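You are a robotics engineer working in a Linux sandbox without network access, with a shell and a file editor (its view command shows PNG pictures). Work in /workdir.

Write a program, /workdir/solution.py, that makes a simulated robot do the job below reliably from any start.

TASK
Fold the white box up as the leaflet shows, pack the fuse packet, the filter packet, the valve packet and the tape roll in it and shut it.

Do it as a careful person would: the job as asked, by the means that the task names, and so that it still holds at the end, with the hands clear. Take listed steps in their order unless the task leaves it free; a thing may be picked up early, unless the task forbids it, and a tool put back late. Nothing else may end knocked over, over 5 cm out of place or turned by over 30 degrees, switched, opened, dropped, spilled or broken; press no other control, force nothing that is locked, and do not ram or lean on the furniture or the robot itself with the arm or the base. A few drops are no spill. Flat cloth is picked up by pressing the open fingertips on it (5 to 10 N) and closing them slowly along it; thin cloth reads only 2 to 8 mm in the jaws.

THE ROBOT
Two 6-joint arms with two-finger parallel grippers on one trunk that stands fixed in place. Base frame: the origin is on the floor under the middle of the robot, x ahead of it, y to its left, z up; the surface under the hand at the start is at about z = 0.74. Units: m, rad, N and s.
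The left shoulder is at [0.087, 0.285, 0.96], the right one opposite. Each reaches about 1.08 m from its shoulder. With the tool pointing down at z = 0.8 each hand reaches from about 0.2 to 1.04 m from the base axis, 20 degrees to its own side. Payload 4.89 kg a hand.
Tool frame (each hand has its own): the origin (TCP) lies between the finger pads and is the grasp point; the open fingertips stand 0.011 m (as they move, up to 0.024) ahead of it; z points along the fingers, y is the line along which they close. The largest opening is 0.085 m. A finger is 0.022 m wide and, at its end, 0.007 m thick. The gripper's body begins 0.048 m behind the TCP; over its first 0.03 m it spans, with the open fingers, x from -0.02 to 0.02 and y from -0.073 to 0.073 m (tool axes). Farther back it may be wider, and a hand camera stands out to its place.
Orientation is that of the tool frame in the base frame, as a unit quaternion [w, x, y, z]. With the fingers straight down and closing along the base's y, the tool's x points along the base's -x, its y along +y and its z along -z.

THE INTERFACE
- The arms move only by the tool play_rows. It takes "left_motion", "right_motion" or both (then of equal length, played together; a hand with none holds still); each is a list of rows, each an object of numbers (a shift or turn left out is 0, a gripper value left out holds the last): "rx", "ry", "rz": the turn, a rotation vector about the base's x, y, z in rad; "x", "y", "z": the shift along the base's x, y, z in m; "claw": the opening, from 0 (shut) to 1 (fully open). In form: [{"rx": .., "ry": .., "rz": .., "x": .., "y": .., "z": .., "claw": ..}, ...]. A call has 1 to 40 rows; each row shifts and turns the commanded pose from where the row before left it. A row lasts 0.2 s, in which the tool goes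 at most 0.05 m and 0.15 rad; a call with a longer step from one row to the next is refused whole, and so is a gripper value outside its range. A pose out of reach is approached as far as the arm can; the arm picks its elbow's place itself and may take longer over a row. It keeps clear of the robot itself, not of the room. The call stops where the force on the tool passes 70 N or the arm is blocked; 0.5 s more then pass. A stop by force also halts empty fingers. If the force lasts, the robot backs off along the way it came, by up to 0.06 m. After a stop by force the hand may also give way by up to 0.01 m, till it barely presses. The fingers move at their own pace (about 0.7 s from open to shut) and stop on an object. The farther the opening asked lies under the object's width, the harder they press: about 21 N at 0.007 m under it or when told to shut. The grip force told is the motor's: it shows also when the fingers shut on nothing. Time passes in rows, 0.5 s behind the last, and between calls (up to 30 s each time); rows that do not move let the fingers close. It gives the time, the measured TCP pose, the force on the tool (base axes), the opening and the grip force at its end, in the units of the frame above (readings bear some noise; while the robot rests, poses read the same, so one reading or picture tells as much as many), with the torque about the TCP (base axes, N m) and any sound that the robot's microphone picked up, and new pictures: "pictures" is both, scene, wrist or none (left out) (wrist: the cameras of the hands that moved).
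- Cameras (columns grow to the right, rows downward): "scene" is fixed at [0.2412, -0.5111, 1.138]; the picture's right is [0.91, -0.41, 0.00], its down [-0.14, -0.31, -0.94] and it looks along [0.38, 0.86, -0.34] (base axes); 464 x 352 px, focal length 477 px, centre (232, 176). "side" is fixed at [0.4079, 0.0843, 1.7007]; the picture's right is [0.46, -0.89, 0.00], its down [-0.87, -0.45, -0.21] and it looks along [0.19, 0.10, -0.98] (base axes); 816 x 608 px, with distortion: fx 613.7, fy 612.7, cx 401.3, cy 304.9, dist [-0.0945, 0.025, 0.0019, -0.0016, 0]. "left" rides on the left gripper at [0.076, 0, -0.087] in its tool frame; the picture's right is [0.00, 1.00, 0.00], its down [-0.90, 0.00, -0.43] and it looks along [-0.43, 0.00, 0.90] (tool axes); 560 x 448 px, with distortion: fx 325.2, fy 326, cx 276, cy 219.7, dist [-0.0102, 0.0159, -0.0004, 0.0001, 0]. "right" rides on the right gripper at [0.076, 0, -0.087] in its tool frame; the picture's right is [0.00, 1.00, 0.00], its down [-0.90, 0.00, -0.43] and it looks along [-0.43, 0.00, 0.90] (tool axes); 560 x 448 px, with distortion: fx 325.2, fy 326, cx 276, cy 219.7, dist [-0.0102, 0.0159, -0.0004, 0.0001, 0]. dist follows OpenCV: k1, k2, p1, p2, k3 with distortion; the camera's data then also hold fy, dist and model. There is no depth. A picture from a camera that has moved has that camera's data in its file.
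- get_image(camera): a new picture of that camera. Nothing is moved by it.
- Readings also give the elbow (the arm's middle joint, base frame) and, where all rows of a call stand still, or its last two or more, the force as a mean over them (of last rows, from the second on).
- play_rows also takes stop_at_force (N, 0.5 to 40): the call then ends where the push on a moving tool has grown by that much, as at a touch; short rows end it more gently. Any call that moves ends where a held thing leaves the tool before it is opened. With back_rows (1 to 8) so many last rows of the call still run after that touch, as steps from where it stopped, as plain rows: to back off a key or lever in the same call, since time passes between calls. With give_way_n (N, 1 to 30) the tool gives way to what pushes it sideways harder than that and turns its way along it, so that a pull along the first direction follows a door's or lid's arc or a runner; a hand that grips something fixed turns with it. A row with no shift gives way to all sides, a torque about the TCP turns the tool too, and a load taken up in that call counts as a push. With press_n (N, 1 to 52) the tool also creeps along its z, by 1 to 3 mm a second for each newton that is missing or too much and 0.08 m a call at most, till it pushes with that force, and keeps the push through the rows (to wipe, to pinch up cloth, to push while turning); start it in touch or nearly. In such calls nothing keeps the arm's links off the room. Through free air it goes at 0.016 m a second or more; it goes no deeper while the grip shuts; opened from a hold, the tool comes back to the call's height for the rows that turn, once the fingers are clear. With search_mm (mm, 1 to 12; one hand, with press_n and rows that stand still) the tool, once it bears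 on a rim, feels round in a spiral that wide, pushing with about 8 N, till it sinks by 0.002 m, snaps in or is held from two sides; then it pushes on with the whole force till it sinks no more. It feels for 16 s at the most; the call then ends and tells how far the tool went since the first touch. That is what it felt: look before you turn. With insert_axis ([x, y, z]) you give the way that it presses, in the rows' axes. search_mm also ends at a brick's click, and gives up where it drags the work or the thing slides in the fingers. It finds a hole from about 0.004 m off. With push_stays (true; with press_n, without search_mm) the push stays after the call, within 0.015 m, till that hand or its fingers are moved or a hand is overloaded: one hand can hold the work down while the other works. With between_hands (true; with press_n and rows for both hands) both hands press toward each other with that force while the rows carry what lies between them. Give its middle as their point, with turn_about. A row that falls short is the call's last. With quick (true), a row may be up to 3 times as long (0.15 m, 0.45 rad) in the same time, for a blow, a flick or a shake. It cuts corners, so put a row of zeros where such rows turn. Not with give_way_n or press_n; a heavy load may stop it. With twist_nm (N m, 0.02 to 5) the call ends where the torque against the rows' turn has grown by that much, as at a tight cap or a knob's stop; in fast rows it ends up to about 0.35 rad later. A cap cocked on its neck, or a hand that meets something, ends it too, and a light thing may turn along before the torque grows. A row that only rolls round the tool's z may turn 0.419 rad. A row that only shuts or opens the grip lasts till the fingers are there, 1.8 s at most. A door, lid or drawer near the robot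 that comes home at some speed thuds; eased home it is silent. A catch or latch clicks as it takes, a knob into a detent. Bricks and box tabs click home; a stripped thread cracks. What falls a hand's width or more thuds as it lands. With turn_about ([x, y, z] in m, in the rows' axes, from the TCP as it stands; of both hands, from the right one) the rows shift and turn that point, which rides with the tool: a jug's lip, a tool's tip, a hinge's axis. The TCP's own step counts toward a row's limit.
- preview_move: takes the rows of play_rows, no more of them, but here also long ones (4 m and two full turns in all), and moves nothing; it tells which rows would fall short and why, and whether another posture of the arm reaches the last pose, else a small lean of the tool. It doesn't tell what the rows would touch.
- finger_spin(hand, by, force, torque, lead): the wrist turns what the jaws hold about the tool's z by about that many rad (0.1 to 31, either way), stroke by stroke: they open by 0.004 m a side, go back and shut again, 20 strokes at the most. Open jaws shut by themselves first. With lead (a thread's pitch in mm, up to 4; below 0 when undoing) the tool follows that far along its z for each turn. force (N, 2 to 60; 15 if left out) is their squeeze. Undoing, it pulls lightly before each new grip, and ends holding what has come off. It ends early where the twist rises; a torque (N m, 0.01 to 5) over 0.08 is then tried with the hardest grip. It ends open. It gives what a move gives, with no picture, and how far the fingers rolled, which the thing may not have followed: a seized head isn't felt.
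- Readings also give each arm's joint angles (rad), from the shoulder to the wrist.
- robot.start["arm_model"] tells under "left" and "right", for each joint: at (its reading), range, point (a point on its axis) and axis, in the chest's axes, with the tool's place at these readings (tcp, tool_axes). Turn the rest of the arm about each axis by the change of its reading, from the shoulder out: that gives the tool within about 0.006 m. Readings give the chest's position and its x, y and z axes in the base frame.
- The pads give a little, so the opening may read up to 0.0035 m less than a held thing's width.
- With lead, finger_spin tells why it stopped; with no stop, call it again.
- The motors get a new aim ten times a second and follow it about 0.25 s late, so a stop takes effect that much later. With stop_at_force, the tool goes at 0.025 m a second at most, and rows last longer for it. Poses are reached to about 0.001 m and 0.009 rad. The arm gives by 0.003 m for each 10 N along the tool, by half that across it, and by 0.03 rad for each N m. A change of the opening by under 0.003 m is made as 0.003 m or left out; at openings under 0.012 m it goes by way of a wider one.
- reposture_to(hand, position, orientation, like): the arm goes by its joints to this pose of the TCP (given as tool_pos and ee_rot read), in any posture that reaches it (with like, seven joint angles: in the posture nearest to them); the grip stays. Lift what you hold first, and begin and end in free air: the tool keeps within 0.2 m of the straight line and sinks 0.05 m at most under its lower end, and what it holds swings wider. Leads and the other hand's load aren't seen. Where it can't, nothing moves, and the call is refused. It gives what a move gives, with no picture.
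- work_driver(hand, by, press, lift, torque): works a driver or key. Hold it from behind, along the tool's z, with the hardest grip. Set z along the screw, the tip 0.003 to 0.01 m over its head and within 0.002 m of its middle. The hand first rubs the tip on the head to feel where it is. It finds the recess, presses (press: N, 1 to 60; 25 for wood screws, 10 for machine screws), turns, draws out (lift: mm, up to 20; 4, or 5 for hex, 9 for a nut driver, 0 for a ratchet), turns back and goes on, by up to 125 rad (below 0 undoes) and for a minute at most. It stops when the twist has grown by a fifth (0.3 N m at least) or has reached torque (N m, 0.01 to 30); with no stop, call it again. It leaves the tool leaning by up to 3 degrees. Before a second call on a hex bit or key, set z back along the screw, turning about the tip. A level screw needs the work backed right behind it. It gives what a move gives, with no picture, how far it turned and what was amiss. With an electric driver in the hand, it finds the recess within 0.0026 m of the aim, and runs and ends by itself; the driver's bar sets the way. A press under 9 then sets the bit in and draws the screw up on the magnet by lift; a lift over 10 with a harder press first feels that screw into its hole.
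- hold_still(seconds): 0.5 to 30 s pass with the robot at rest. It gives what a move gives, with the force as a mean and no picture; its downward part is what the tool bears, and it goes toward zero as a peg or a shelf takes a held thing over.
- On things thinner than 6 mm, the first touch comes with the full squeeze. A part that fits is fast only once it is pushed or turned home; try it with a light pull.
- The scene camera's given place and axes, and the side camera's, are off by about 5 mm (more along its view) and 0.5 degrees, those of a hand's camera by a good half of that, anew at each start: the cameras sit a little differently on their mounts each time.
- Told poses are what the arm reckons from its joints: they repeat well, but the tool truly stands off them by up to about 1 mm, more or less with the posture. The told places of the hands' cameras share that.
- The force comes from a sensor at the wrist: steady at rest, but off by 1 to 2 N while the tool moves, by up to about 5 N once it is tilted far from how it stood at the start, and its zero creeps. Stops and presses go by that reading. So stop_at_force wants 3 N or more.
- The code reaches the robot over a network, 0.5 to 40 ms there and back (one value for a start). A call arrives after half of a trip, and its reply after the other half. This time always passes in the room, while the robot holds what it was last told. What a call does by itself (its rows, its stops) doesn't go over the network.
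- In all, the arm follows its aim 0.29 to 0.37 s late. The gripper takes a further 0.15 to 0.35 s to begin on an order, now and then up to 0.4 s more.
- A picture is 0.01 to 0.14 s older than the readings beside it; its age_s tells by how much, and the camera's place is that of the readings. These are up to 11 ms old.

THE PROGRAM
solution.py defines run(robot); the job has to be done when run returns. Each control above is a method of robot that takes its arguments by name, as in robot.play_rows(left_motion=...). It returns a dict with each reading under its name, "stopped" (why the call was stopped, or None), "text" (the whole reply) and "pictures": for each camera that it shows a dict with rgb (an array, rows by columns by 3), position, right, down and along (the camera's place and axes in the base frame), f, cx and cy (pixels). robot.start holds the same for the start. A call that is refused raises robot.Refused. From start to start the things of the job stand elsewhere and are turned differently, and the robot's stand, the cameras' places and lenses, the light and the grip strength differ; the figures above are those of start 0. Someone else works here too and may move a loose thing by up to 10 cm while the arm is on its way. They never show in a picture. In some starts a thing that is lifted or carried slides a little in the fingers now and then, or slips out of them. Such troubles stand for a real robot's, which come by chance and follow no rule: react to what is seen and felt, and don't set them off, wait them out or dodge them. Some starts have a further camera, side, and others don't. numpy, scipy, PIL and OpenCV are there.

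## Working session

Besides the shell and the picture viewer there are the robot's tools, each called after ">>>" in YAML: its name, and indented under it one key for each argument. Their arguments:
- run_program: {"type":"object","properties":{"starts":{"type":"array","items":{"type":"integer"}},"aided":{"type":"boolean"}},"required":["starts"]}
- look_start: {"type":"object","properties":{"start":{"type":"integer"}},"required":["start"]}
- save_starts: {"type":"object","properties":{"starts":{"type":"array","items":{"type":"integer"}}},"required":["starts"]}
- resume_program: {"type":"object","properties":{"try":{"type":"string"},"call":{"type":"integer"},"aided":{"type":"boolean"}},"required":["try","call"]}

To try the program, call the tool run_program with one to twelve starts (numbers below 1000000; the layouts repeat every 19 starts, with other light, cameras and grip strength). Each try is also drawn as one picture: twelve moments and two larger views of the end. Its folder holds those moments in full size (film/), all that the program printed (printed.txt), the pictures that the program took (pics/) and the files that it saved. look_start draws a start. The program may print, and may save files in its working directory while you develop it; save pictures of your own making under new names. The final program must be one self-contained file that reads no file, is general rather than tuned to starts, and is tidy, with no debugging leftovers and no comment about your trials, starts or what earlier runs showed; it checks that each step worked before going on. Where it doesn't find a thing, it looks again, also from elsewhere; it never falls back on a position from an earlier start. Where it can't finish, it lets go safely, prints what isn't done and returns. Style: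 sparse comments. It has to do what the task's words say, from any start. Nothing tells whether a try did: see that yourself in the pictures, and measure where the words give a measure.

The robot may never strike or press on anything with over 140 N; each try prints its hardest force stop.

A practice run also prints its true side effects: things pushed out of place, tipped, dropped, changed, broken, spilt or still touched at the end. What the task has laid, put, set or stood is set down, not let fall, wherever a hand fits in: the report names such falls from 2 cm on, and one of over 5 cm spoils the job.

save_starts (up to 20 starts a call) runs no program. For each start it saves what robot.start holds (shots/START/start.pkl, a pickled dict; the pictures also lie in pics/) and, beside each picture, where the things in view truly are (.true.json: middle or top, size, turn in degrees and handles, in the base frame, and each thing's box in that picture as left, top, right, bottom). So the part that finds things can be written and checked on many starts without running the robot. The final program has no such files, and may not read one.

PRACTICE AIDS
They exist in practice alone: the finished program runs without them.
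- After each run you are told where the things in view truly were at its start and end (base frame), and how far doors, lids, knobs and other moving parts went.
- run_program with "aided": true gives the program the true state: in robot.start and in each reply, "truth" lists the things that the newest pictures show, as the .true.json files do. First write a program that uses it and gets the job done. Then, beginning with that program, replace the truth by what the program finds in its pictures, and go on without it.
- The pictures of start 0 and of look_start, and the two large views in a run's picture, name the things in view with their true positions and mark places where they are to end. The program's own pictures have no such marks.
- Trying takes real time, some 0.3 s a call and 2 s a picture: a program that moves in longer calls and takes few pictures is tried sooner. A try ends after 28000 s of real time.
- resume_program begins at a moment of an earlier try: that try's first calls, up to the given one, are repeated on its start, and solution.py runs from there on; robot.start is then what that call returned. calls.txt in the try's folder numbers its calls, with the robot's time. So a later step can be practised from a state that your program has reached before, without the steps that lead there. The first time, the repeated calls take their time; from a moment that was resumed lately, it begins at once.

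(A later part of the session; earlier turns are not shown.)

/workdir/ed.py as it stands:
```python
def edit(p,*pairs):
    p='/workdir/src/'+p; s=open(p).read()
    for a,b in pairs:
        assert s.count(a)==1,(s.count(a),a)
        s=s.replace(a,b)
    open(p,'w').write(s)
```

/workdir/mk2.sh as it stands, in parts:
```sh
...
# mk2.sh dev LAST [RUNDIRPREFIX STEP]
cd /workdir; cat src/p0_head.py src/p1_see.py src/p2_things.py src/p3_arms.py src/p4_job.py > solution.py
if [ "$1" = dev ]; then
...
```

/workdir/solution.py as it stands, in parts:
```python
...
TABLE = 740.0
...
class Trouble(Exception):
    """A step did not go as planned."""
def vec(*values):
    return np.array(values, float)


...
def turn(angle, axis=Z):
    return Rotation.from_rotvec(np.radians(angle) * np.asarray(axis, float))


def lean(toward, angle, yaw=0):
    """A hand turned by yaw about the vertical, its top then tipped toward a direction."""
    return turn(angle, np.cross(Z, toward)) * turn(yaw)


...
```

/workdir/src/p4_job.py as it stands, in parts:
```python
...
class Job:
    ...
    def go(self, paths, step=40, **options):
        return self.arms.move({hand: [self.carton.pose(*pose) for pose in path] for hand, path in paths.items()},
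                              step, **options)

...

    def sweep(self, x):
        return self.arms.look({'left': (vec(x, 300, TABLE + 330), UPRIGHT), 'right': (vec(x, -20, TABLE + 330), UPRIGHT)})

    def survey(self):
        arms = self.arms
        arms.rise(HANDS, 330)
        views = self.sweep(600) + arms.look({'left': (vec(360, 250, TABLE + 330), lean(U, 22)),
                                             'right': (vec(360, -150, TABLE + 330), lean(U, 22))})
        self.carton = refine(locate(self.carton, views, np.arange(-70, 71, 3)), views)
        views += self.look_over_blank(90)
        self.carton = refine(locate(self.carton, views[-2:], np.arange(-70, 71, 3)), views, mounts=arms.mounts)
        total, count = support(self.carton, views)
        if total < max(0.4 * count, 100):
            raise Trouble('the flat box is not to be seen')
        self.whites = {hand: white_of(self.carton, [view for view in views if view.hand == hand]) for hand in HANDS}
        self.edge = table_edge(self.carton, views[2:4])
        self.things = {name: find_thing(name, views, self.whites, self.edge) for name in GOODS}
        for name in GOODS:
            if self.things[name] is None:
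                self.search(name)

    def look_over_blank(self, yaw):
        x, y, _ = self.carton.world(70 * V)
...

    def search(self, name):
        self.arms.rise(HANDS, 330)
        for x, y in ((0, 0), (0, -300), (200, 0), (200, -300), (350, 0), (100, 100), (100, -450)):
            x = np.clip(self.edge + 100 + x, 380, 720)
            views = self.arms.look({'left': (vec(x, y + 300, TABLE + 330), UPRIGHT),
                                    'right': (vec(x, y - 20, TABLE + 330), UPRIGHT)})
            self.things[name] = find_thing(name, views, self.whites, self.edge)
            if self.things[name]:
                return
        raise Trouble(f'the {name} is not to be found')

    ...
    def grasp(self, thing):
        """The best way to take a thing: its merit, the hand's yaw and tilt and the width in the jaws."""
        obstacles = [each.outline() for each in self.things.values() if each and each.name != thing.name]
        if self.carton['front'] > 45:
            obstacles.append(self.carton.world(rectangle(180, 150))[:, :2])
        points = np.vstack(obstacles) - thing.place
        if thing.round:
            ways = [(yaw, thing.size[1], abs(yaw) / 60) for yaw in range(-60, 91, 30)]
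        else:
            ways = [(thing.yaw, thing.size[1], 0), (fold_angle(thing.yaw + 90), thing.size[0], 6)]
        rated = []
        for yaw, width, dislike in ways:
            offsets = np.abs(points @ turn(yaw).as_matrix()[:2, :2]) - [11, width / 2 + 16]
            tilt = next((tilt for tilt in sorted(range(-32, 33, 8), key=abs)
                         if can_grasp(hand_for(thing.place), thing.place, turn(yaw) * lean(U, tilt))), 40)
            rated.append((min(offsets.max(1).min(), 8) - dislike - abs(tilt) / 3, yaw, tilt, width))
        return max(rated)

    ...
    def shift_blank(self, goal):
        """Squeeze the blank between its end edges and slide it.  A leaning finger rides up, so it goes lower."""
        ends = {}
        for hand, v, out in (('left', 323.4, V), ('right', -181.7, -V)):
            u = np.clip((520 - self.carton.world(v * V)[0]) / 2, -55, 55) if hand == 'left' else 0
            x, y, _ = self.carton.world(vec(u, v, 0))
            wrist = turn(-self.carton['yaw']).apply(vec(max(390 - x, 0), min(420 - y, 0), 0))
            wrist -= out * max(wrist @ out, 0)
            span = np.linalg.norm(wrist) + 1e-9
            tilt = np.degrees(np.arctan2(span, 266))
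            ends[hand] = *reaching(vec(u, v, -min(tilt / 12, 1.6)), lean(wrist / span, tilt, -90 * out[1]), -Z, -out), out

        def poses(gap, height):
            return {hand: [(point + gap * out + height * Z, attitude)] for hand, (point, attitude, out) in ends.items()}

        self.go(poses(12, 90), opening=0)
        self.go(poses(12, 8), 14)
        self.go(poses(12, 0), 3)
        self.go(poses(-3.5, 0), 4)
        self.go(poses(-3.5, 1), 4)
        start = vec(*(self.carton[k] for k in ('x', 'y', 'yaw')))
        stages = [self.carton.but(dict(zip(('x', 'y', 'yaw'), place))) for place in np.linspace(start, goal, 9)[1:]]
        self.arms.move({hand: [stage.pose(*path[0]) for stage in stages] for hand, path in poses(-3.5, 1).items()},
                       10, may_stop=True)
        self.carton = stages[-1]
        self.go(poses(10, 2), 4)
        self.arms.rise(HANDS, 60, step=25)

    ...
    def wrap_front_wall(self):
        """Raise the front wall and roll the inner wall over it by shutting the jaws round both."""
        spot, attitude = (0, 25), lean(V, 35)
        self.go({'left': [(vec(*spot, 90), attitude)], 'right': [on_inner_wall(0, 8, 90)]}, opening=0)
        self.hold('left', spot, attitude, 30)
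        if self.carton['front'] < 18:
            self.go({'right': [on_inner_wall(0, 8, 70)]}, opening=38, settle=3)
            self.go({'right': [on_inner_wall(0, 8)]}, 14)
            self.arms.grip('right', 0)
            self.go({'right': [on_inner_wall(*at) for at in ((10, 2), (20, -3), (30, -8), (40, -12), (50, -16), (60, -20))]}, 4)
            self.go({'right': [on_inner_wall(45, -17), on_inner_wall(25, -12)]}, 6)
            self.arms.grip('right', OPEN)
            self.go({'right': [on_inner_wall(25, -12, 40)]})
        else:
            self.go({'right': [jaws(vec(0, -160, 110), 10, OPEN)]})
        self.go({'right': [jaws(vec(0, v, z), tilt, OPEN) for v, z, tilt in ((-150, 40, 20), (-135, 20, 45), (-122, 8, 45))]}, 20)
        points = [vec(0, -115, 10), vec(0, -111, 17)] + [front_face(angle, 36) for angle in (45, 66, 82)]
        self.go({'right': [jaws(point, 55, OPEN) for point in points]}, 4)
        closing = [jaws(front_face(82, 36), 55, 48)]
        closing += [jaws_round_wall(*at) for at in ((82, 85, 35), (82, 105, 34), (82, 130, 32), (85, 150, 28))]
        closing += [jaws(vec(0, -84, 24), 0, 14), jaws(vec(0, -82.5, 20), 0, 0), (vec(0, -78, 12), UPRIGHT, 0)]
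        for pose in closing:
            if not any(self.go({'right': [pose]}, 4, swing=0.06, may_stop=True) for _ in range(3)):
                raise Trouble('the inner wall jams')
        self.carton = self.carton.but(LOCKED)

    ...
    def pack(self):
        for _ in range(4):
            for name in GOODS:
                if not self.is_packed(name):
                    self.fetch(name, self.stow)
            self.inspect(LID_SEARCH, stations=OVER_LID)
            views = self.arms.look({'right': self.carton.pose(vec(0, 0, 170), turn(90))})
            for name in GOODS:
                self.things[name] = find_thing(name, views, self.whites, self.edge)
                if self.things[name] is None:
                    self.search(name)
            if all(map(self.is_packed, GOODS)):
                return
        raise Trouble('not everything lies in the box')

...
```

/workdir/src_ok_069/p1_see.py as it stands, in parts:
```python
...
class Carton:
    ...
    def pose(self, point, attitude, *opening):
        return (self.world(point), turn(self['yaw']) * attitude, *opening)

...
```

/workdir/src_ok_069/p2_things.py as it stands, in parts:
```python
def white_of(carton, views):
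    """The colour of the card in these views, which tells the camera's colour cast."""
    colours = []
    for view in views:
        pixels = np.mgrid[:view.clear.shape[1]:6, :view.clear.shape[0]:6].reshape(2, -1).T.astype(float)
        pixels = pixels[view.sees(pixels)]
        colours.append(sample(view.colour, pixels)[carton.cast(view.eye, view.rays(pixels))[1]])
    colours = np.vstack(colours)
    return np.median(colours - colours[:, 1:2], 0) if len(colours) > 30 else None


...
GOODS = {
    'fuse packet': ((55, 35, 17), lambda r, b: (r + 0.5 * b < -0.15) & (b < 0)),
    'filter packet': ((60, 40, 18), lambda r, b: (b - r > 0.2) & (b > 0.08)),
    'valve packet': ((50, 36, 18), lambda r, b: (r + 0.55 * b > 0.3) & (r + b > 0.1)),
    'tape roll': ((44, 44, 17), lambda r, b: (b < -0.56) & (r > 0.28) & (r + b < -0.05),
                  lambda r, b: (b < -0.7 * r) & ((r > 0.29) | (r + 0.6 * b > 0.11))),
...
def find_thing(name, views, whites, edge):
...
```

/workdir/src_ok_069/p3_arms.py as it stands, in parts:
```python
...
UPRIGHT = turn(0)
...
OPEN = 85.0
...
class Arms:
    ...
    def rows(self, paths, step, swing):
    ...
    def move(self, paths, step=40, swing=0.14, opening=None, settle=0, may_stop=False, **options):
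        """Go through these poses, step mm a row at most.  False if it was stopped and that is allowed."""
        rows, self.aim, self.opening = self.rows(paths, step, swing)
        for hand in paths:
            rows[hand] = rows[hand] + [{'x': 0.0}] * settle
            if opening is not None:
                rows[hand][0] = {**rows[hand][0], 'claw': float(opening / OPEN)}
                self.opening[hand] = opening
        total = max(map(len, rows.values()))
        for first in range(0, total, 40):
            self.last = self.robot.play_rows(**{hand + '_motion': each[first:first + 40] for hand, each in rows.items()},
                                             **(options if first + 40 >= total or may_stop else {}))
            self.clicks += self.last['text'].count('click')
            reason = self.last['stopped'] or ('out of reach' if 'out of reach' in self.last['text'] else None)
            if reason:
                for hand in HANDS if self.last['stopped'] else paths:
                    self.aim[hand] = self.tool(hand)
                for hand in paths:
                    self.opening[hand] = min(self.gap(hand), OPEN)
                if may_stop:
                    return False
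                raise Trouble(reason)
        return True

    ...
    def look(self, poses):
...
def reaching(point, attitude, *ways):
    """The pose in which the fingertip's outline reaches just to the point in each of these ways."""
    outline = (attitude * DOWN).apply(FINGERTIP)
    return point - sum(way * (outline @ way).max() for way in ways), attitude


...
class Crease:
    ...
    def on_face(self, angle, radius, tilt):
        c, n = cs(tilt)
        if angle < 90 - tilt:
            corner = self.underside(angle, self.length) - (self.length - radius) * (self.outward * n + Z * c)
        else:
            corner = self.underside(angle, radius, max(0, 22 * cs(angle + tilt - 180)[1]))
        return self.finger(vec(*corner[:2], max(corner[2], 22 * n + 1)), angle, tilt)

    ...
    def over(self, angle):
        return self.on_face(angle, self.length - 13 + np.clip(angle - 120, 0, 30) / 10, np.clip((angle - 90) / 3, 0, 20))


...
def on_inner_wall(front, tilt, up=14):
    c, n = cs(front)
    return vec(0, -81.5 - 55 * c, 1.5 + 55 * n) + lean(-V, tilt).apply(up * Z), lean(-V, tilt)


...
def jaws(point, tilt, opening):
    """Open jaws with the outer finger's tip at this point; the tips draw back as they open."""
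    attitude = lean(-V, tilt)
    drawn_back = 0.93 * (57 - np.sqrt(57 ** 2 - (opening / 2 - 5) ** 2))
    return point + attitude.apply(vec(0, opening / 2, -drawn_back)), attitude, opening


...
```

```bash
cd /workdir && python3 - <<'E'
from ed import edit
edit('p2_things.py' if 'def white_of' in open('src/p2_things.py').read() else 'p1_see.py',
("""    return np.median(colours - colours[:, 1:2], 0) if len(colours) > 30 else None
""", """    if len(colours) < 30:
        raise Trouble('too little of the box is in view')
    return np.median(colours - colours[:, 1:2], 0)
"""))
edit('p3_arms.py',
("""            self.last = self.robot.play_rows(**{hand + '_motion': each[first:first + 40] for hand, each in rows.items()},
                                             **(options if first + 40 >= total or may_stop else {}))
""", """            motions = {hand + '_motion': each[first:first + 40] for hand, each in rows.items()}
            self.last = self.robot.play_rows(**motions, **(options if first + 40 >= total or may_stop else {}))
"""),
("""        return self.on_face(angle, self.length - 13 + np.clip(angle - 120, 0, 30) / 10, np.clip((angle - 90) / 3, 0, 20))
""", """        radius = self.length - 13 + np.clip(angle - 120, 0, 30) / 10
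        return self.on_face(angle, radius, np.clip((angle - 90) / 3, 0, 20))
"""))
edit('p4_job.py',
("""    def sweep(self, x):
        return self.arms.look({'left': (vec(x, 300, TABLE + 330), UPRIGHT), 'right': (vec(x, -20, TABLE + 330), UPRIGHT)})
""", """    def sweep(self, x, y):
        return self.arms.look({'left': (vec(x, y + 300, TABLE + 330), UPRIGHT),
                               'right': (vec(x, y - 20, TABLE + 330), UPRIGHT)})
"""),
("""        views = self.sweep(600) + arms.look({'left': (vec(360, 250, TABLE + 330), lean(U, 22)),
                                             'right': (vec(360, -150, TABLE + 330), lean(U, 22))})
""", """        views = self.sweep(600, 0) + arms.look({'left': (vec(360, 250, TABLE + 330), lean(U, 22)),
                                                'right': (vec(360, -150, TABLE + 330), lean(U, 22))})
"""),
("""        self.things = {name: find_thing(name, views, self.whites, self.edge) for name in GOODS}
        for name in GOODS:
            if self.things[name] is None:
                self.search(name)
""", """        self.find_goods(views)
"""),
("""    def search(self, name):
""", """    def find_goods(self, views):
        for name in GOODS:
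            self.things[name] = find_thing(name, views, self.whites, self.edge) or self.search(name)

    def search(self, name):
"""),
("""            x = np.clip(self.edge + 100 + x, 380, 720)
            views = self.arms.look({'left': (vec(x, y + 300, TABLE + 330), UPRIGHT),
                                    'right': (vec(x, y - 20, TABLE + 330), UPRIGHT)})
            self.things[name] = find_thing(name, views, self.whites, self.edge)
            if self.things[name]:
                return
""", """            thing = find_thing(name, self.sweep(np.clip(self.edge + 100 + x, 380, 720), y), self.whites, self.edge)
            if thing:
                return thing
"""),
("if each and each.name != thing.name]", "if each.name != thing.name]"),
("""            self.search(name)
            return False
""", """            self.things[name] = self.search(name)
            return False
"""),
("""                if self.things[name] is None:
                    raise
""", ""),
("""            views = self.arms.look({'right': self.carton.pose(vec(0, 0, 170), turn(90))})
            for name in GOODS:
                self.things[name] = find_thing(name, views, self.whites, self.edge)
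                if self.things[name] is None:
                    self.search(name)
""", """            self.find_goods(self.arms.look({'right': self.carton.pose(vec(0, 0, 170), turn(90))}))
"""),
("""            ends[hand] = *reaching(vec(u, v, -min(tilt / 12, 1.6)), lean(wrist / span, tilt, -90 * out[1]), -Z, -out), out
""", """            attitude = lean(wrist / span, tilt, -90 * out[1])
            ends[hand] = *reaching(vec(u, v, -min(tilt / 12, 1.6)), attitude, -Z, -out), out
"""),
("""            self.go({'right': [on_inner_wall(*at) for at in ((10, 2), (20, -3), (30, -8), (40, -12), (50, -16), (60, -20))]}, 4)
""", """            lifting = (10, 2), (20, -3), (30, -8), (40, -12), (50, -16), (60, -20)
            self.go({'right': [on_inner_wall(*at) for at in lifting]}, 4)
"""),
("""        self.go({'right': [jaws(vec(0, v, z), tilt, OPEN) for v, z, tilt in ((-150, 40, 20), (-135, 20, 45), (-122, 8, 45))]}, 20)
""", """        approach = (-150, 40, 20), (-135, 20, 45), (-122, 8, 45)
        self.go({'right': [jaws(vec(0, v, z), tilt, OPEN) for v, z, tilt in approach]}, 20)
"""),
)
E
./mk2.sh && awk 'length>120{print FILENAME":"FNR": "length}' solution.py; sed -n '/def sweep/,/handling the goods/p' solution.py; sed -n '/def fetch/,/def parking/p' solution.py; tail -22 solution.py; cp solution.py final_073.py
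```

```text
    def sweep(self, x, y):
        return self.arms.look({'left': (vec(x, y + 300, TABLE + 330), UPRIGHT),
                               'right': (vec(x, y - 20, TABLE + 330), UPRIGHT)})

    def survey(self):
        arms = self.arms
        arms.rise(HANDS, 330)
        views = self.sweep(600, 0) + arms.look({'left': (vec(360, 250, TABLE + 330), lean(U, 22)),
                                                'right': (vec(360, -150, TABLE + 330), lean(U, 22))})
        self.carton = refine(locate(self.carton, views, np.arange(-70, 71, 3)), views)
        views += self.look_over_blank(90)
        self.carton = refine(locate(self.carton, views[-2:], np.arange(-70, 71, 3)), views, mounts=arms.mounts)
        total, count = support(self.carton, views)
        if total < max(0.4 * count, 100):
            raise Trouble('the flat box is not to be seen')
        self.whites = {hand: white_of(self.carton, [view for view in views if view.hand == hand]) for hand in HANDS}
        self.edge = table_edge(self.carton, views[2:4])
        self.find_goods(views)

    def look_over_blank(self, yaw):
        x, y, _ = self.carton.world(70 * V)
        x, y = np.clip(x, 400, 680), np.clip(y, 0, 220)
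        return self.arms.look({'left': (vec(x, y + 170, TABLE + 230), turn(-yaw)),
                               'right': (vec(x, y - 170, TABLE + 230), turn(yaw))})

    def find_goods(self, views):
        for name in GOODS:
            self.things[name] = find_thing(name, views, self.whites, self.edge) or self.search(name)

    def search(self, name):
        self.arms.rise(HANDS, 330)
        for x, y in ((0, 0), (0, -300), (200, 0), (200, -300), (350, 0), (100, 100), (100, -450)):
            thing = find_thing(name, self.sweep(np.clip(self.edge + 100 + x, 380, 720), y), self.whites, self.edge)
            if thing:
                return thing
        raise Trouble(f'the {name} is not to be found')

    # ------------------------------------------------------------ handling the goods
    def fetch(self, name, deliver):
        """Take the thing and deliver it, looking for it anew whenever it is lost."""
        for _ in range(8):
            hand = self.reach_for(name)
            try:
                if self.sight(name, hand) and deliver(name, hand, self.take(name, hand)):
                    return
            except Trouble as trouble:
                print('Interrupted:', trouble)
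                self.things[name].place = self.arms.tip(hand)[:2]
                self.let_go()
                if self.tabs_home:
                    self.inspect(LID_SEARCH, stations=OVER_LID)
        raise Trouble(f'the {name} could not be moved')

    def parking(self, name):
    ('rolling the front wall over and locking it', Job.lock_front_wall),
    ('creasing the wings and the flap', Job.crease_lid),
    ('raising the back wall', Job.raise_back_wall),
    ('packing the goods', Job.pack),
    ('shutting the lid', Job.shut),
)


def run(robot):
    job = Job(robot)
    for index, (_, step) in enumerate(STEPS):
        for _ in range(2):
            try:
                step(job)
                break
            except (Trouble, robot.Refused) as trouble:
                print('Interrupted:', trouble)
                job.let_go()
        else:
            print('Not done:', '; '.join(name for name, _ in STEPS[index:]))
            return
    print('The box is folded, packed and shut.')
```

>>> run_program:
  starts: [200,201,202,203,204,205,206,207,208,209,210,211]

```text
start 200: the program ran to its end; ended at 845 s after 308 calls; force stops 0; side effects: none; picture: runs/073_start200/film.png
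truly, at the start (base frame, m): white box middle [0.5, 0.081, 0.741], turned -32.0 degrees; fuse packet middle [0.736, 0.429, 0.748], turned 60.0 degrees; white box inside top [0.501, 0.082, 0.743], turned -32.0 degrees; filter packet middle [0.699, 0.126, 0.751], turned -60.0 degrees; valve packet middle [0.651, 0.301, 0.752], turned 128.0 degrees; tape roll middle [0.722, 0.046, 0.748], turned -158.0 degrees; white box right front ear middle [0.54, -0.072, 0.741], turned to -0.0 degrees (shut 90.0, open 0.0); white box right side middle [0.598, 0.019, 0.741], turned to -0.0 degrees (shut 90.0, open 0.0); white box left lid wing middle [0.523, 0.314, 0.741], turned to 0.0 degrees (shut 90.0, open 0.0); white box wall top middle [0.429, -0.032, 0.741], turned to 0.0 degrees (shut 90.0, open 0.0); white box front wall middle [0.444, -0.008, 0.741], turned to -0.0 degrees (shut 90.0, open 0.0); white box inner wall middle [0.414, -0.054, 0.741], turned to 0.0 degrees (shut 90.0, open 0.0); heater bar middle [0.708, -0.21, 0.746], turned 0.0 degrees; white box left back ear middle [0.459, 0.232, 0.741], turned to 0.0 degrees (shut 90.0, open 0.0); white box lid flap middle [0.662, 0.336, 0.741], turned to 0.0 degrees (shut 90.0, open 0.0); drip tray middle [0.708, -0.255, 0.747], turned 0.0 degrees
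truly, at the end (base frame, m): white box middle [0.441, -0.054, 0.741], turned 0.0 degrees; fuse packet middle [0.408, -0.018, 0.751], turned 90.0 degrees; white box inside top [0.441, -0.052, 0.743], turned 0.0 degrees; filter packet middle [0.473, -0.017, 0.752], turned 90.0 degrees; valve packet middle [0.408, -0.082, 0.752], turned -90.0 degrees; tape roll middle [0.474, -0.081, 0.751], turned -67.0 degrees; white box wall top middle [0.441, -0.132, 0.789], turned to 90.6 degrees (shut 90.0, open 0.0); white box lid middle [0.441, -0.047, 0.788], turned to 93.7 degrees (shut 90.0, open 0.0); white box front wall middle [0.441, -0.136, 0.766], turned to 89.4 degrees (shut 90.0, open 0.0); white box lid flap middle [0.441, -0.124, 0.766], turned to 86.0 degrees (shut 90.0, open 0.0); white box inner wall middle [0.441, -0.128, 0.766], turned to 88.6 degrees (shut 90.0, open 0.0); white box right front ear middle [0.503, -0.132, 0.765], turned to 89.6 degrees (shut 90.0, open 0.0); white box left front ear middle [0.379, -0.133, 0.765], turned to 89.6 degrees (shut 90.0, open 0.0); white box right lid wing middle [0.526, -0.049, 0.769], turned to 95.5 degrees (shut 90.0, open 0.0); white box left lid wing middle [0.355, -0.05, 0.769], turned to 94.6 degrees (shut 90.0, open 0.0); white box right side middle [0.532, -0.053, 0.766], turned to 90.8 degrees (shut 90.0, open 0.0)
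truly, parts that move: white box right front ear turns from 90 (shut) to 0 (open) degrees: -0 at the start, -68 to 157.8 on the way, 89.6 at the end; white box right side turns from 90 (shut) to 0 (open) degrees: -0 at the start, -0.1 to 157.6 on the way, 90.8 at the end; white box left lid wing turns from 90 (shut) to 0 (open) degrees: 0 at the start, 0 to 160.5 on the way, 94.6 at the end; white box wall top turns from 90 (shut) to 0 (open) degrees: 0 at the start, -2.1 to 93.6 on the way, 90.6 at the end; white box front wall turns from 90 (shut) to 0 (open) degrees: -0 at the start, -0.1 to 90.7 on the way, 89.4 at the end; white box inner wall turns from 90 (shut) to 0 (open) degrees: 0 at the start, 0 to 152.4 on the way, 88.6 at the end; white box left back ear turns from 90 (shut) to 0 (open) degrees: 0 at the start, -68 to 159.3 on the way, 91.2 at the end; white box lid flap turns from 90 (shut) to 0 (open) degrees: 0 at the start, 0 to 118.2 on the way, 86 at the end
Interrupted: the grip missed the fuse packet
The box is folded, packed and shut.

start 201: the program ran to its end; ended at 796 s after 301 calls; force stops 0; side effects: none; picture: runs/073_start201/film.png
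truly, at the start (base frame, m): white box middle [0.609, 0.02, 0.741], turned 1.0 degrees; fuse packet middle [0.706, 0.408, 0.748], turned 111.0 degrees; white box inside top [0.608, 0.022, 0.743], turned 1.0 degrees; filter packet middle [0.801, 0.136, 0.749], turned -169.0 degrees; valve packet middle [0.747, -0.086, 0.752], turned 115.0 degrees; tape roll middle [0.82, -0.071, 0.748], turned 18.0 degrees; white box inner wall middle [0.612, -0.14, 0.741], turned to 0.0 degrees (shut 90.0, open 0.0); white box wall top middle [0.611, -0.113, 0.741], turned to 0.0 degrees (shut 90.0, open 0.0); white box front wall middle [0.611, -0.086, 0.741], turned to -0.0 degrees (shut 90.0, open 0.0); white box left front ear middle [0.495, -0.09, 0.741], turned to -0.0 degrees (shut 90.0, open 0.0); white box right front ear middle [0.726, -0.085, 0.741], turned to -0.0 degrees (shut 90.0, open 0.0); white box lid flap middle [0.602, 0.322, 0.741], turned to 0.0 degrees (shut 90.0, open 0.0); white box right lid wing middle [0.71, 0.231, 0.741], turned to 0.0 degrees (shut 90.0, open 0.0); white box lid middle [0.604, 0.226, 0.741], turned to 0.0 degrees (shut 90.0, open 0.0); heater bar middle [0.808, -0.26, 0.746], turned 0.0 degrees; white box left side middle [0.493, 0.018, 0.741], turned to 0.0 degrees (shut 90.0, open 0.0)
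truly, at the end (base frame, m): white box middle [0.536, -0.054, 0.741], turned 0.0 degrees; fuse packet middle [0.502, -0.02, 0.751], turned -90.0 degrees; white box inside top [0.536, -0.053, 0.743], turned 0.0 degrees; filter packet middle [0.569, -0.019, 0.752], turned -89.0 degrees; valve packet middle [0.504, -0.083, 0.752], turned -89.0 degrees; tape roll middle [0.57, -0.082, 0.751], turned 113.0 degrees; white box wall top middle [0.536, -0.133, 0.789], turned to 90.8 degrees (shut 90.0, open 0.0); white box lid middle [0.536, -0.047, 0.788], turned to 93.7 degrees (shut 90.0, open 0.0); white box front wall middle [0.536, -0.136, 0.766], turned to 89.4 degrees (shut 90.0, open 0.0); white box lid flap middle [0.536, -0.125, 0.766], turned to 86.0 degrees (shut 90.0, open 0.0); white box inner wall middle [0.536, -0.129, 0.766], turned to 88.4 degrees (shut 90.0, open 0.0); white box right front ear middle [0.598, -0.132, 0.765], turned to 89.6 degrees (shut 90.0, open 0.0); white box left front ear middle [0.474, -0.133, 0.765], turned to 89.6 degrees (shut 90.0, open 0.0); white box right lid wing middle [0.621, -0.049, 0.769], turned to 94.4 degrees (shut 90.0, open 0.0); white box left lid wing middle [0.45, -0.051, 0.769], turned to 94.7 degrees (shut 90.0, open 0.0); white box right side middle [0.627, -0.054, 0.766], turned to 90.5 degrees (shut 90.0, open 0.0)
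truly, parts that move: white box inner wall turns from 90 (shut) to 0 (open) degrees: 0 at the start, 0 to 152.8 on the way, 88.4 at the end; white box wall top turns from 90 (shut) to 0 (open) degrees: 0 at the start, 0 to 93.6 on the way, 90.8 at the end; white box front wall turns from 90 (shut) to 0 (open) degrees: -0 at the start, -0.1 to 90.7 on the way, 89.4 at the end; white box left front ear turns from 90 (shut) to 0 (open) degrees: -0 at the start, -70.9 to 145.3 on the way, 89.6 at the end; white box right front ear turns from 90 (shut) to 0 (open) degrees: -0 at the start, -66.3 to 156.6 on the way, 89.6 at the end; white box lid flap turns from 90 (shut) to 0 (open) degrees: 0 at the start, 0 to 120 on the way, 86 at the end; white box right lid wing turns from 90 (shut) to 0 (open) degrees: 0 at the start, 0 to 160.1 on the way, 94.4 at the end; white box lid turns from 90 (shut) to 0 (open) degrees: 0 at the start, -0.3 to 93.7 on the way, 93.7 at the end
The box is folded, packed and shut.

start 202: the program ran to its end; ended at 817 s after 306 calls; force stops 0; side effects: none; picture: runs/073_start202/film.png
truly, at the start (base frame, m): white box middle [0.405, 0.164, 0.742], turned -20.0 degrees; fuse packet middle [0.678, 0.266, 0.748], turned -9.0 degrees; white box inside top [0.405, 0.166, 0.743], turned -20.0 degrees; filter packet middle [0.636, 0.176, 0.749], turned -105.0 degrees; valve packet middle [0.605, 0.015, 0.749], turned -141.0 degrees; tape roll middle [0.62, -0.07, 0.748], turned 53.0 degrees; white box right front ear middle [0.477, 0.024, 0.742], turned to 0.0 degrees (shut 90.0, open 0.0); heater bar middle [0.658, -0.21, 0.746], turned 0.0 degrees; drip tray middle [0.658, -0.255, 0.747], turned 0.0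 degrees; white box lid flap middle [0.507, 0.448, 0.741], turned to -0.0 degrees (shut 90.0, open 0.0); white box right side middle [0.514, 0.125, 0.742], turned to -0.0 degrees (shut 90.0, open 0.0); white box right lid wing middle [0.575, 0.325, 0.741], turned to 0.0 degrees (shut 90.0, open 0.0); white box inner wall middle [0.351, 0.013, 0.742], turned to 0.0 degrees (shut 90.0, open 0.0); white box wall top middle [0.36, 0.039, 0.742], turned to 0.0 degrees (shut 90.0, open 0.0); white box lid middle [0.475, 0.358, 0.741], turned to 0.1 degrees (shut 90.0, open 0.0); oblong gasket middle [0.658, -0.315, 0.746], turned 0.0 degrees
truly, at the end (base frame, m): white box middle [0.391, -0.056, 0.741], turned 1.0 degrees; fuse packet middle [0.358, -0.022, 0.751], turned 91.0 degrees; white box inside top [0.391, -0.054, 0.743], turned 1.0 degrees; filter packet middle [0.424, -0.021, 0.752], turned -90.0 degrees; valve packet middle [0.36, -0.085, 0.752], turned -88.0 degrees; tape roll middle [0.424, -0.083, 0.751], turned 147.0 degrees; white box wall top middle [0.393, -0.134, 0.79], turned to 90.5 degrees (shut 90.0, open 0.0); white box lid middle [0.391, -0.049, 0.788], turned to 93.6 degrees (shut 90.0, open 0.0); white box lid flap middle [0.392, -0.126, 0.767], turned to 86.1 degrees (shut 90.0, open 0.0); white box front wall middle [0.393, -0.137, 0.766], turned to 89.4 degrees (shut 90.0, open 0.0); white box inner wall middle [0.393, -0.13, 0.766], turned to 88.6 degrees (shut 90.0, open 0.0); white box right front ear middle [0.455, -0.133, 0.765], turned to 89.6 degrees (shut 90.0, open 0.0); white box left front ear middle [0.331, -0.135, 0.765], turned to 89.6 degrees (shut 90.0, open 0.0); white box right lid wing middle [0.477, -0.05, 0.769],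 turned to 94.9 degrees (shut 90.0, open 0.0); white box left lid wing middle [0.306, -0.053, 0.769], turned to 95.1 degrees (shut 90.0, open 0.0); white box right side middle [0.482, -0.054, 0.766], turned to 90.7 degrees (shut 90.0, open 0.0)
truly, parts that move: white box right front ear turns from 90 (shut) to 0 (open) degrees: 0 at the start, -67 to 157.3 on the way, 89.6 at the end; white box lid flap turns from 90 (shut) to 0 (open) degrees: -0 at the start, -0 to 117.8 on the way, 86.1 at the end; white box right side turns from 90 (shut) to 0 (open) degrees: -0 at the start, -0 to 157.3 on the way, 90.7 at the end; white box right lid wing turns from 90 (shut) to 0 (open) degrees: 0 at the start, 0 to 160.8 on the way, 94.9 at the end; white box inner wall turns from 90 (shut) to 0 (open) degrees: 0 at the start, 0 to 151.5 on the way, 88.6 at the end; white box wall top turns from 90 (shut) to 0 (open) degrees: 0 at the start, 0 to 93.8 on the way, 90.5 at the end; white box lid turns from 90 (shut) to 0 (open) degrees: 0.1 at the start, -0.3 to 93.6 on the way, 93.6 at the end; white box left lid wing turns from 90 (shut) to 0 (open) degrees: 0 at the start, 0 to 161.2 on the way, 95.1 at the end
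The box is folded, packed and shut.

start 203: the program ran to its end; ended at 844 s after 313 calls; force stops 0; side effects: none; picture: runs/073_start203/film.png
truly, at the start (base frame, m): white box middle [0.491, -0.001, 0.741], turned 3.0 degrees; fuse packet middle [0.68, 0.265, 0.748], turned 163.0 degrees; white box inside top [0.491, 0.0, 0.743], turned 3.0 degrees; filter packet middle [0.684, 0.393, 0.749], turned -49.0 degrees; valve packet middle [0.695, 0.132, 0.749], turned 81.0 degrees; tape roll middle [0.729, 0.034, 0.748], turned 121.0 degrees; white box lid flap middle [0.473, 0.3, 0.741], turned to 0.0 degrees (shut 90.0, open 0.0); white box right front ear middle [0.612, -0.102, 0.741], turned to -0.0 degrees (shut 90.0, open 0.0); white box lid middle [0.479, 0.205, 0.741], turned to 0.0 degrees (shut 90.0, open 0.0); white box right lid wing middle [0.584, 0.214, 0.741], turned to 0.0 degrees (shut 90.0, open 0.0); white box inner wall middle [0.5, -0.161, 0.741], turned to 0.0 degrees (shut 90.0, open 0.0); heater bar middle [0.708, -0.26, 0.746], turned 0.0 degrees; white box wall top middle [0.499, -0.134, 0.741], turned to -0.0 degrees (shut 90.0, open 0.0); white box front wall middle [0.497, -0.107, 0.741], turned to -0.0 degrees (shut 90.0, open 0.0); drip tray middle [0.708, -0.305, 0.747], turned 0.0 degrees; white box left lid wing middle [0.373, 0.201, 0.741], turned to 0.0 degrees (shut 90.0, open 0.0)
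truly, at the end (base frame, m): white box middle [0.442, -0.056, 0.741], turned 0.0 degrees; fuse packet middle [0.41, -0.021, 0.751], turned -90.0 degrees; white box inside top [0.442, -0.055, 0.743], turned 0.0 degrees; filter packet middle [0.475, -0.022, 0.752], turned 91.0 degrees; valve packet middle [0.41, -0.085, 0.752], turned 90.0 degrees; tape roll middle [0.476, -0.083, 0.751], turned -67.0 degrees; white box wall top middle [0.443, -0.135, 0.789], turned to 90.9 degrees (shut 90.0, open 0.0); white box lid middle [0.442, -0.05, 0.788], turned to 93.7 degrees (shut 90.0, open 0.0); white box front wall middle [0.443, -0.138, 0.766], turned to 89.4 degrees (shut 90.0, open 0.0); white box lid flap middle [0.443, -0.127, 0.766], turned to 86.0 degrees (shut 90.0, open 0.0); white box inner wall middle [0.443, -0.131, 0.766], turned to 88.2 degrees (shut 90.0, open 0.0); white box right front ear middle [0.505, -0.134, 0.765], turned to 89.6 degrees (shut 90.0, open 0.0); white box left front ear middle [0.381, -0.135, 0.765], turned to 89.6 degrees (shut 90.0, open 0.0); white box right lid wing middle [0.528, -0.052, 0.769], turned to 94.6 degrees (shut 90.0, open 0.0); white box left lid wing middle [0.357, -0.053, 0.769], turned to 94.7 degrees (shut 90.0, open 0.0); white box right side middle [0.533, -0.056, 0.766], turned to 90.7 degrees (shut 90.0, open 0.0)
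truly, parts that move: white box lid flap turns from 90 (shut) to 0 (open) degrees: 0 at the start, 0 to 119.5 on the way, 86 at the end; white box right front ear turns from 90 (shut) to 0 (open) degrees: -0 at the start, -71.2 to 157.5 on the way, 89.6 at the end; white box lid turns from 90 (shut) to 0 (open) degrees: 0 at the start, -0.4 to 93.7 on the way, 93.7 at the end; white box right lid wing turns from 90 (shut) to 0 (open) degrees: 0 at the start, 0 to 160.5 on the way, 94.6 at the end; white box inner wall turns from 90 (shut) to 0 (open) degrees: 0 at the start, 0 to 153.6 on the way, 88.2 at the end; white box wall top turns from 90 (shut) to 0 (open) degrees: -0 at the start, -0 to 93.8 on the way, 90.9 at the end; white box front wall turns from 90 (shut) to 0 (open) degrees: -0 at the start, -0.1 to 90.6 on the way, 89.4 at the end; white box left lid wing turns from 90 (shut) to 0 (open) degrees: 0 at the start, 0 to 160.6 on the way, 94.7 at the end
Interrupted: stopped in row 16 (right hand): the held thing left the tool; the commanded pose is now the measured one
The box is folded, packed and shut.

start 204: the program ran to its end; ended at 825 s after 305 calls; force stops 0; side effects: none; picture: runs/073_start204/film.png
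truly, at the start (base frame, m): white box middle [0.401, 0.11, 0.741], turned 1.0 degrees; fuse packet middle [0.582, 0.367, 0.748], turned 32.0 degrees; white box inside top [0.401, 0.112, 0.743], turned 1.0 degrees; filter packet middle [0.608, 0.212, 0.749], turned 19.0 degrees; valve packet middle [0.627, 0.138, 0.749], turned 66.0 degrees; tape roll middle [0.601, 0.048, 0.748], turned 57.0 degrees; white box right lid wing middle [0.502, 0.322, 0.741], turned to 0.0 degrees (shut 90.0, open 0.0); white box right front ear middle [0.519, 0.005, 0.741], turned to -0.0 degrees (shut 90.0, open 0.0); white box lid flap middle [0.395, 0.413, 0.741], turned to 0.0 degrees (shut 90.0, open 0.0); white box inner wall middle [0.404, -0.05, 0.741], turned to 0.0 degrees (shut 90.0, open 0.0); white box lid middle [0.397, 0.317, 0.741], turned to 0.0 degrees (shut 90.0, open 0.0); white box wall top middle [0.404, -0.023, 0.741], turned to -0.0 degrees (shut 90.0, open 0.0); white box front wall middle [0.403, 0.005, 0.741], turned to -0.0 degrees (shut 90.0, open 0.0); heater bar middle [0.608, -0.26, 0.746], turned 0.0 degrees; white box right back ear middle [0.514, 0.218, 0.741], turned to 0.0 degrees (shut 90.0, open 0.0); white box right side middle [0.517, 0.113, 0.741], turned to 0.0 degrees (shut 90.0, open 0.0)
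truly, at the end (base frame, m): white box middle [0.375, -0.055, 0.741], turned 0.0 degrees; fuse packet middle [0.342, -0.022, 0.751], turned 91.0 degrees; white box inside top [0.375, -0.053, 0.743], turned 0.0 degrees; filter packet middle [0.409, -0.021, 0.752], turned 91.0 degrees; valve packet middle [0.343, -0.085, 0.752], turned 91.0 degrees; tape roll middle [0.409, -0.083, 0.751], turned 150.0 degrees; white box wall top middle [0.376, -0.134, 0.79], turned to 90.5 degrees (shut 90.0, open 0.0); white box lid middle [0.375, -0.048, 0.788], turned to 93.6 degrees (shut 90.0, open 0.0); white box front wall middle [0.376, -0.137, 0.766], turned to 89.4 degrees (shut 90.0, open 0.0); white box lid flap middle [0.376, -0.125, 0.766], turned to 86.1 degrees (shut 90.0, open 0.0); white box inner wall middle [0.376, -0.13, 0.766], turned to 88.7 degrees (shut 90.0, open 0.0); white box right front ear middle [0.437, -0.133, 0.765], turned to 89.6 degrees (shut 90.0, open 0.0); white box left front ear middle [0.314, -0.134, 0.765], turned to 89.6 degrees (shut 90.0, open 0.0); white box right lid wing middle [0.461, -0.05, 0.769], turned to 94.5 degrees (shut 90.0, open 0.0); white box left lid wing middle [0.29, -0.051, 0.769], turned to 95.6 degrees (shut 90.0, open 0.0); white box right side middle [0.466, -0.054, 0.766], turned to 90.9 degrees (shut 90.0, open 0.0)
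truly, parts that move: white box right lid wing turns from 90 (shut) to 0 (open) degrees: 0 at the start, 0 to 160.2 on the way, 94.5 at the end; white box right front ear turns from 90 (shut) to 0 (open) degrees: -0 at the start, -69.8 to 158.1 on the way, 89.6 at the end; white box lid flap turns from 90 (shut) to 0 (open) degrees: 0 at the start, 0 to 119 on the way, 86.1 at the end; white box inner wall turns from 90 (shut) to 0 (open) degrees: 0 at the start, 0 to 152.5 on the way, 88.7 at the end; white box lid turns from 90 (shut) to 0 (open) degrees: 0 at the start, -0.4 to 93.6 on the way, 93.6 at the end; white box wall top turns from 90 (shut) to 0 (open) degrees: -0 at the start, -0 to 93.6 on the way, 90.5 at the end; white box front wall turns from 90 (shut) to 0 (open) degrees: -0 at the start, -0.1 to 90.7 on the way, 89.4 at the end; white box right back ear turns from 90 (shut) to 0 (open) degrees: 0 at the start, -69.8 to 156.1 on the way, 91.2 at the end
The box is folded, packed and shut.

start 205: the program ran to its end; ended at 844 s after 312 calls; force stops 0; side effects: none; picture: runs/073_start205/film.png
truly, at the start (base frame, m): white box middle [0.334, 0.198, 0.741], turned -15.0 degrees; fuse packet middle [0.626, 0.466, 0.748], turned 73.0 degrees; white box inside top [0.335, 0.2, 0.743], turned -15.0 degrees; filter packet middle [0.577, 0.285, 0.749], turned 83.0 degrees; valve packet middle [0.57, 0.132, 0.749], turned 140.0 degrees; tape roll middle [0.519, 0.056, 0.748], turned -116.0 degrees; white box right front ear middle [0.418, 0.065, 0.741], turned to -0.0 degrees (shut 90.0, open 0.0); box leaflet middle [0.784, 0.171, 0.873], turned -93.0 degrees; white box right side middle [0.446, 0.168, 0.741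], turned to 0.0 degrees (shut 90.0, open 0.0); white box lid flap middle [0.412, 0.49, 0.741], turned to 0.0 degrees (shut 90.0, open 0.0); white box right back ear middle [0.473, 0.27, 0.741], turned to 0.0 degrees (shut 90.0, open 0.0); heater bar middle [0.608, -0.16, 0.746], turned 0.0 degrees; white box lid middle [0.387, 0.397, 0.741], turned to 0.0 degrees (shut 90.0, open 0.0); white box right lid wing middle [0.49, 0.373, 0.741], turned to 0.0 degrees (shut 90.0, open 0.0); white box front wall middle [0.307, 0.096, 0.741], turned to -0.0 degrees (shut 90.0, open 0.0); white box left lid wing middle [0.286, 0.427, 0.741], turned to 0.0 degrees (shut 90.0, open 0.0)
truly, at the end (base frame, m): white box middle [0.376, -0.055, 0.741], turned 1.0 degrees; fuse packet middle [0.342, -0.021, 0.751], turned 91.0 degrees; white box inside top [0.376, -0.054, 0.743], turned 1.0 degrees; filter packet middle [0.409, -0.021, 0.752], turned 90.0 degrees; valve packet middle [0.343, -0.084, 0.752], turned -89.0 degrees; tape roll middle [0.409, -0.083, 0.751], turned -22.0 degrees; white box wall top middle [0.377, -0.134, 0.789], turned to 90.9 degrees (shut 90.0, open 0.0); white box lid middle [0.376, -0.048, 0.787], turned to 94.0 degrees (shut 90.0, open 0.0); white box front wall middle [0.377, -0.137, 0.766], turned to 89.4 degrees (shut 90.0, open 0.0); white box inner wall middle [0.377, -0.13, 0.766], turned to 88.3 degrees (shut 90.0, open 0.0); white box lid flap middle [0.377, -0.126, 0.765], turned to 85.8 degrees (shut 90.0, open 0.0); white box right front ear middle [0.439, -0.133, 0.765], turned to 89.6 degrees (shut 90.0, open 0.0); white box left front ear middle [0.315, -0.134, 0.765], turned to 89.6 degrees (shut 90.0, open 0.0); white box right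 lid wing middle [0.461, -0.05, 0.769], turned to 95.2 degrees (shut 90.0, open 0.0); white box left lid wing middle [0.291, -0.052, 0.769], turned to 95.0 degrees (shut 90.0, open 0.0); white box right side middle [0.467, -0.054, 0.766], turned to 90.6 degrees (shut 90.0, open 0.0)
truly, parts that move: white box right front ear turns from 90 (shut) to 0 (open) degrees: -0 at the start, -68.2 to 157.2 on the way, 89.6 at the end; white box right side turns from 90 (shut) to 0 (open) degrees: 0 at the start, 0 to 157.6 on the way, 90.6 at the end; white box lid flap turns from 90 (shut) to 0 (open) degrees: 0 at the start, 0 to 120.4 on the way, 85.8 at the end; white box right back ear turns from 90 (shut) to 0 (open) degrees: 0 at the start, -68.2 to 158.3 on the way, 92 at the end; white box lid turns from 90 (shut) to 0 (open) degrees: 0 at the start, -0.3 to 94 on the way, 94 at the end; white box right lid wing turns from 90 (shut) to 0 (open) degrees: 0 at the start, 0 to 161.4 on the way, 95.2 at the end; white box front wall turns from 90 (shut) to 0 (open) degrees: -0 at the start, -0.1 to 90.7 on the way, 89.4 at the end; white box left lid wing turns from 90 (shut) to 0 (open) degrees: 0 at the start, 0 to 161 on the way, 95 at the end
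The box is folded, packed and shut.

start 206: the program ran to its end; ended at 799 s after 304 calls; force stops 0; side effects: none; picture: runs/073_start206/film.png
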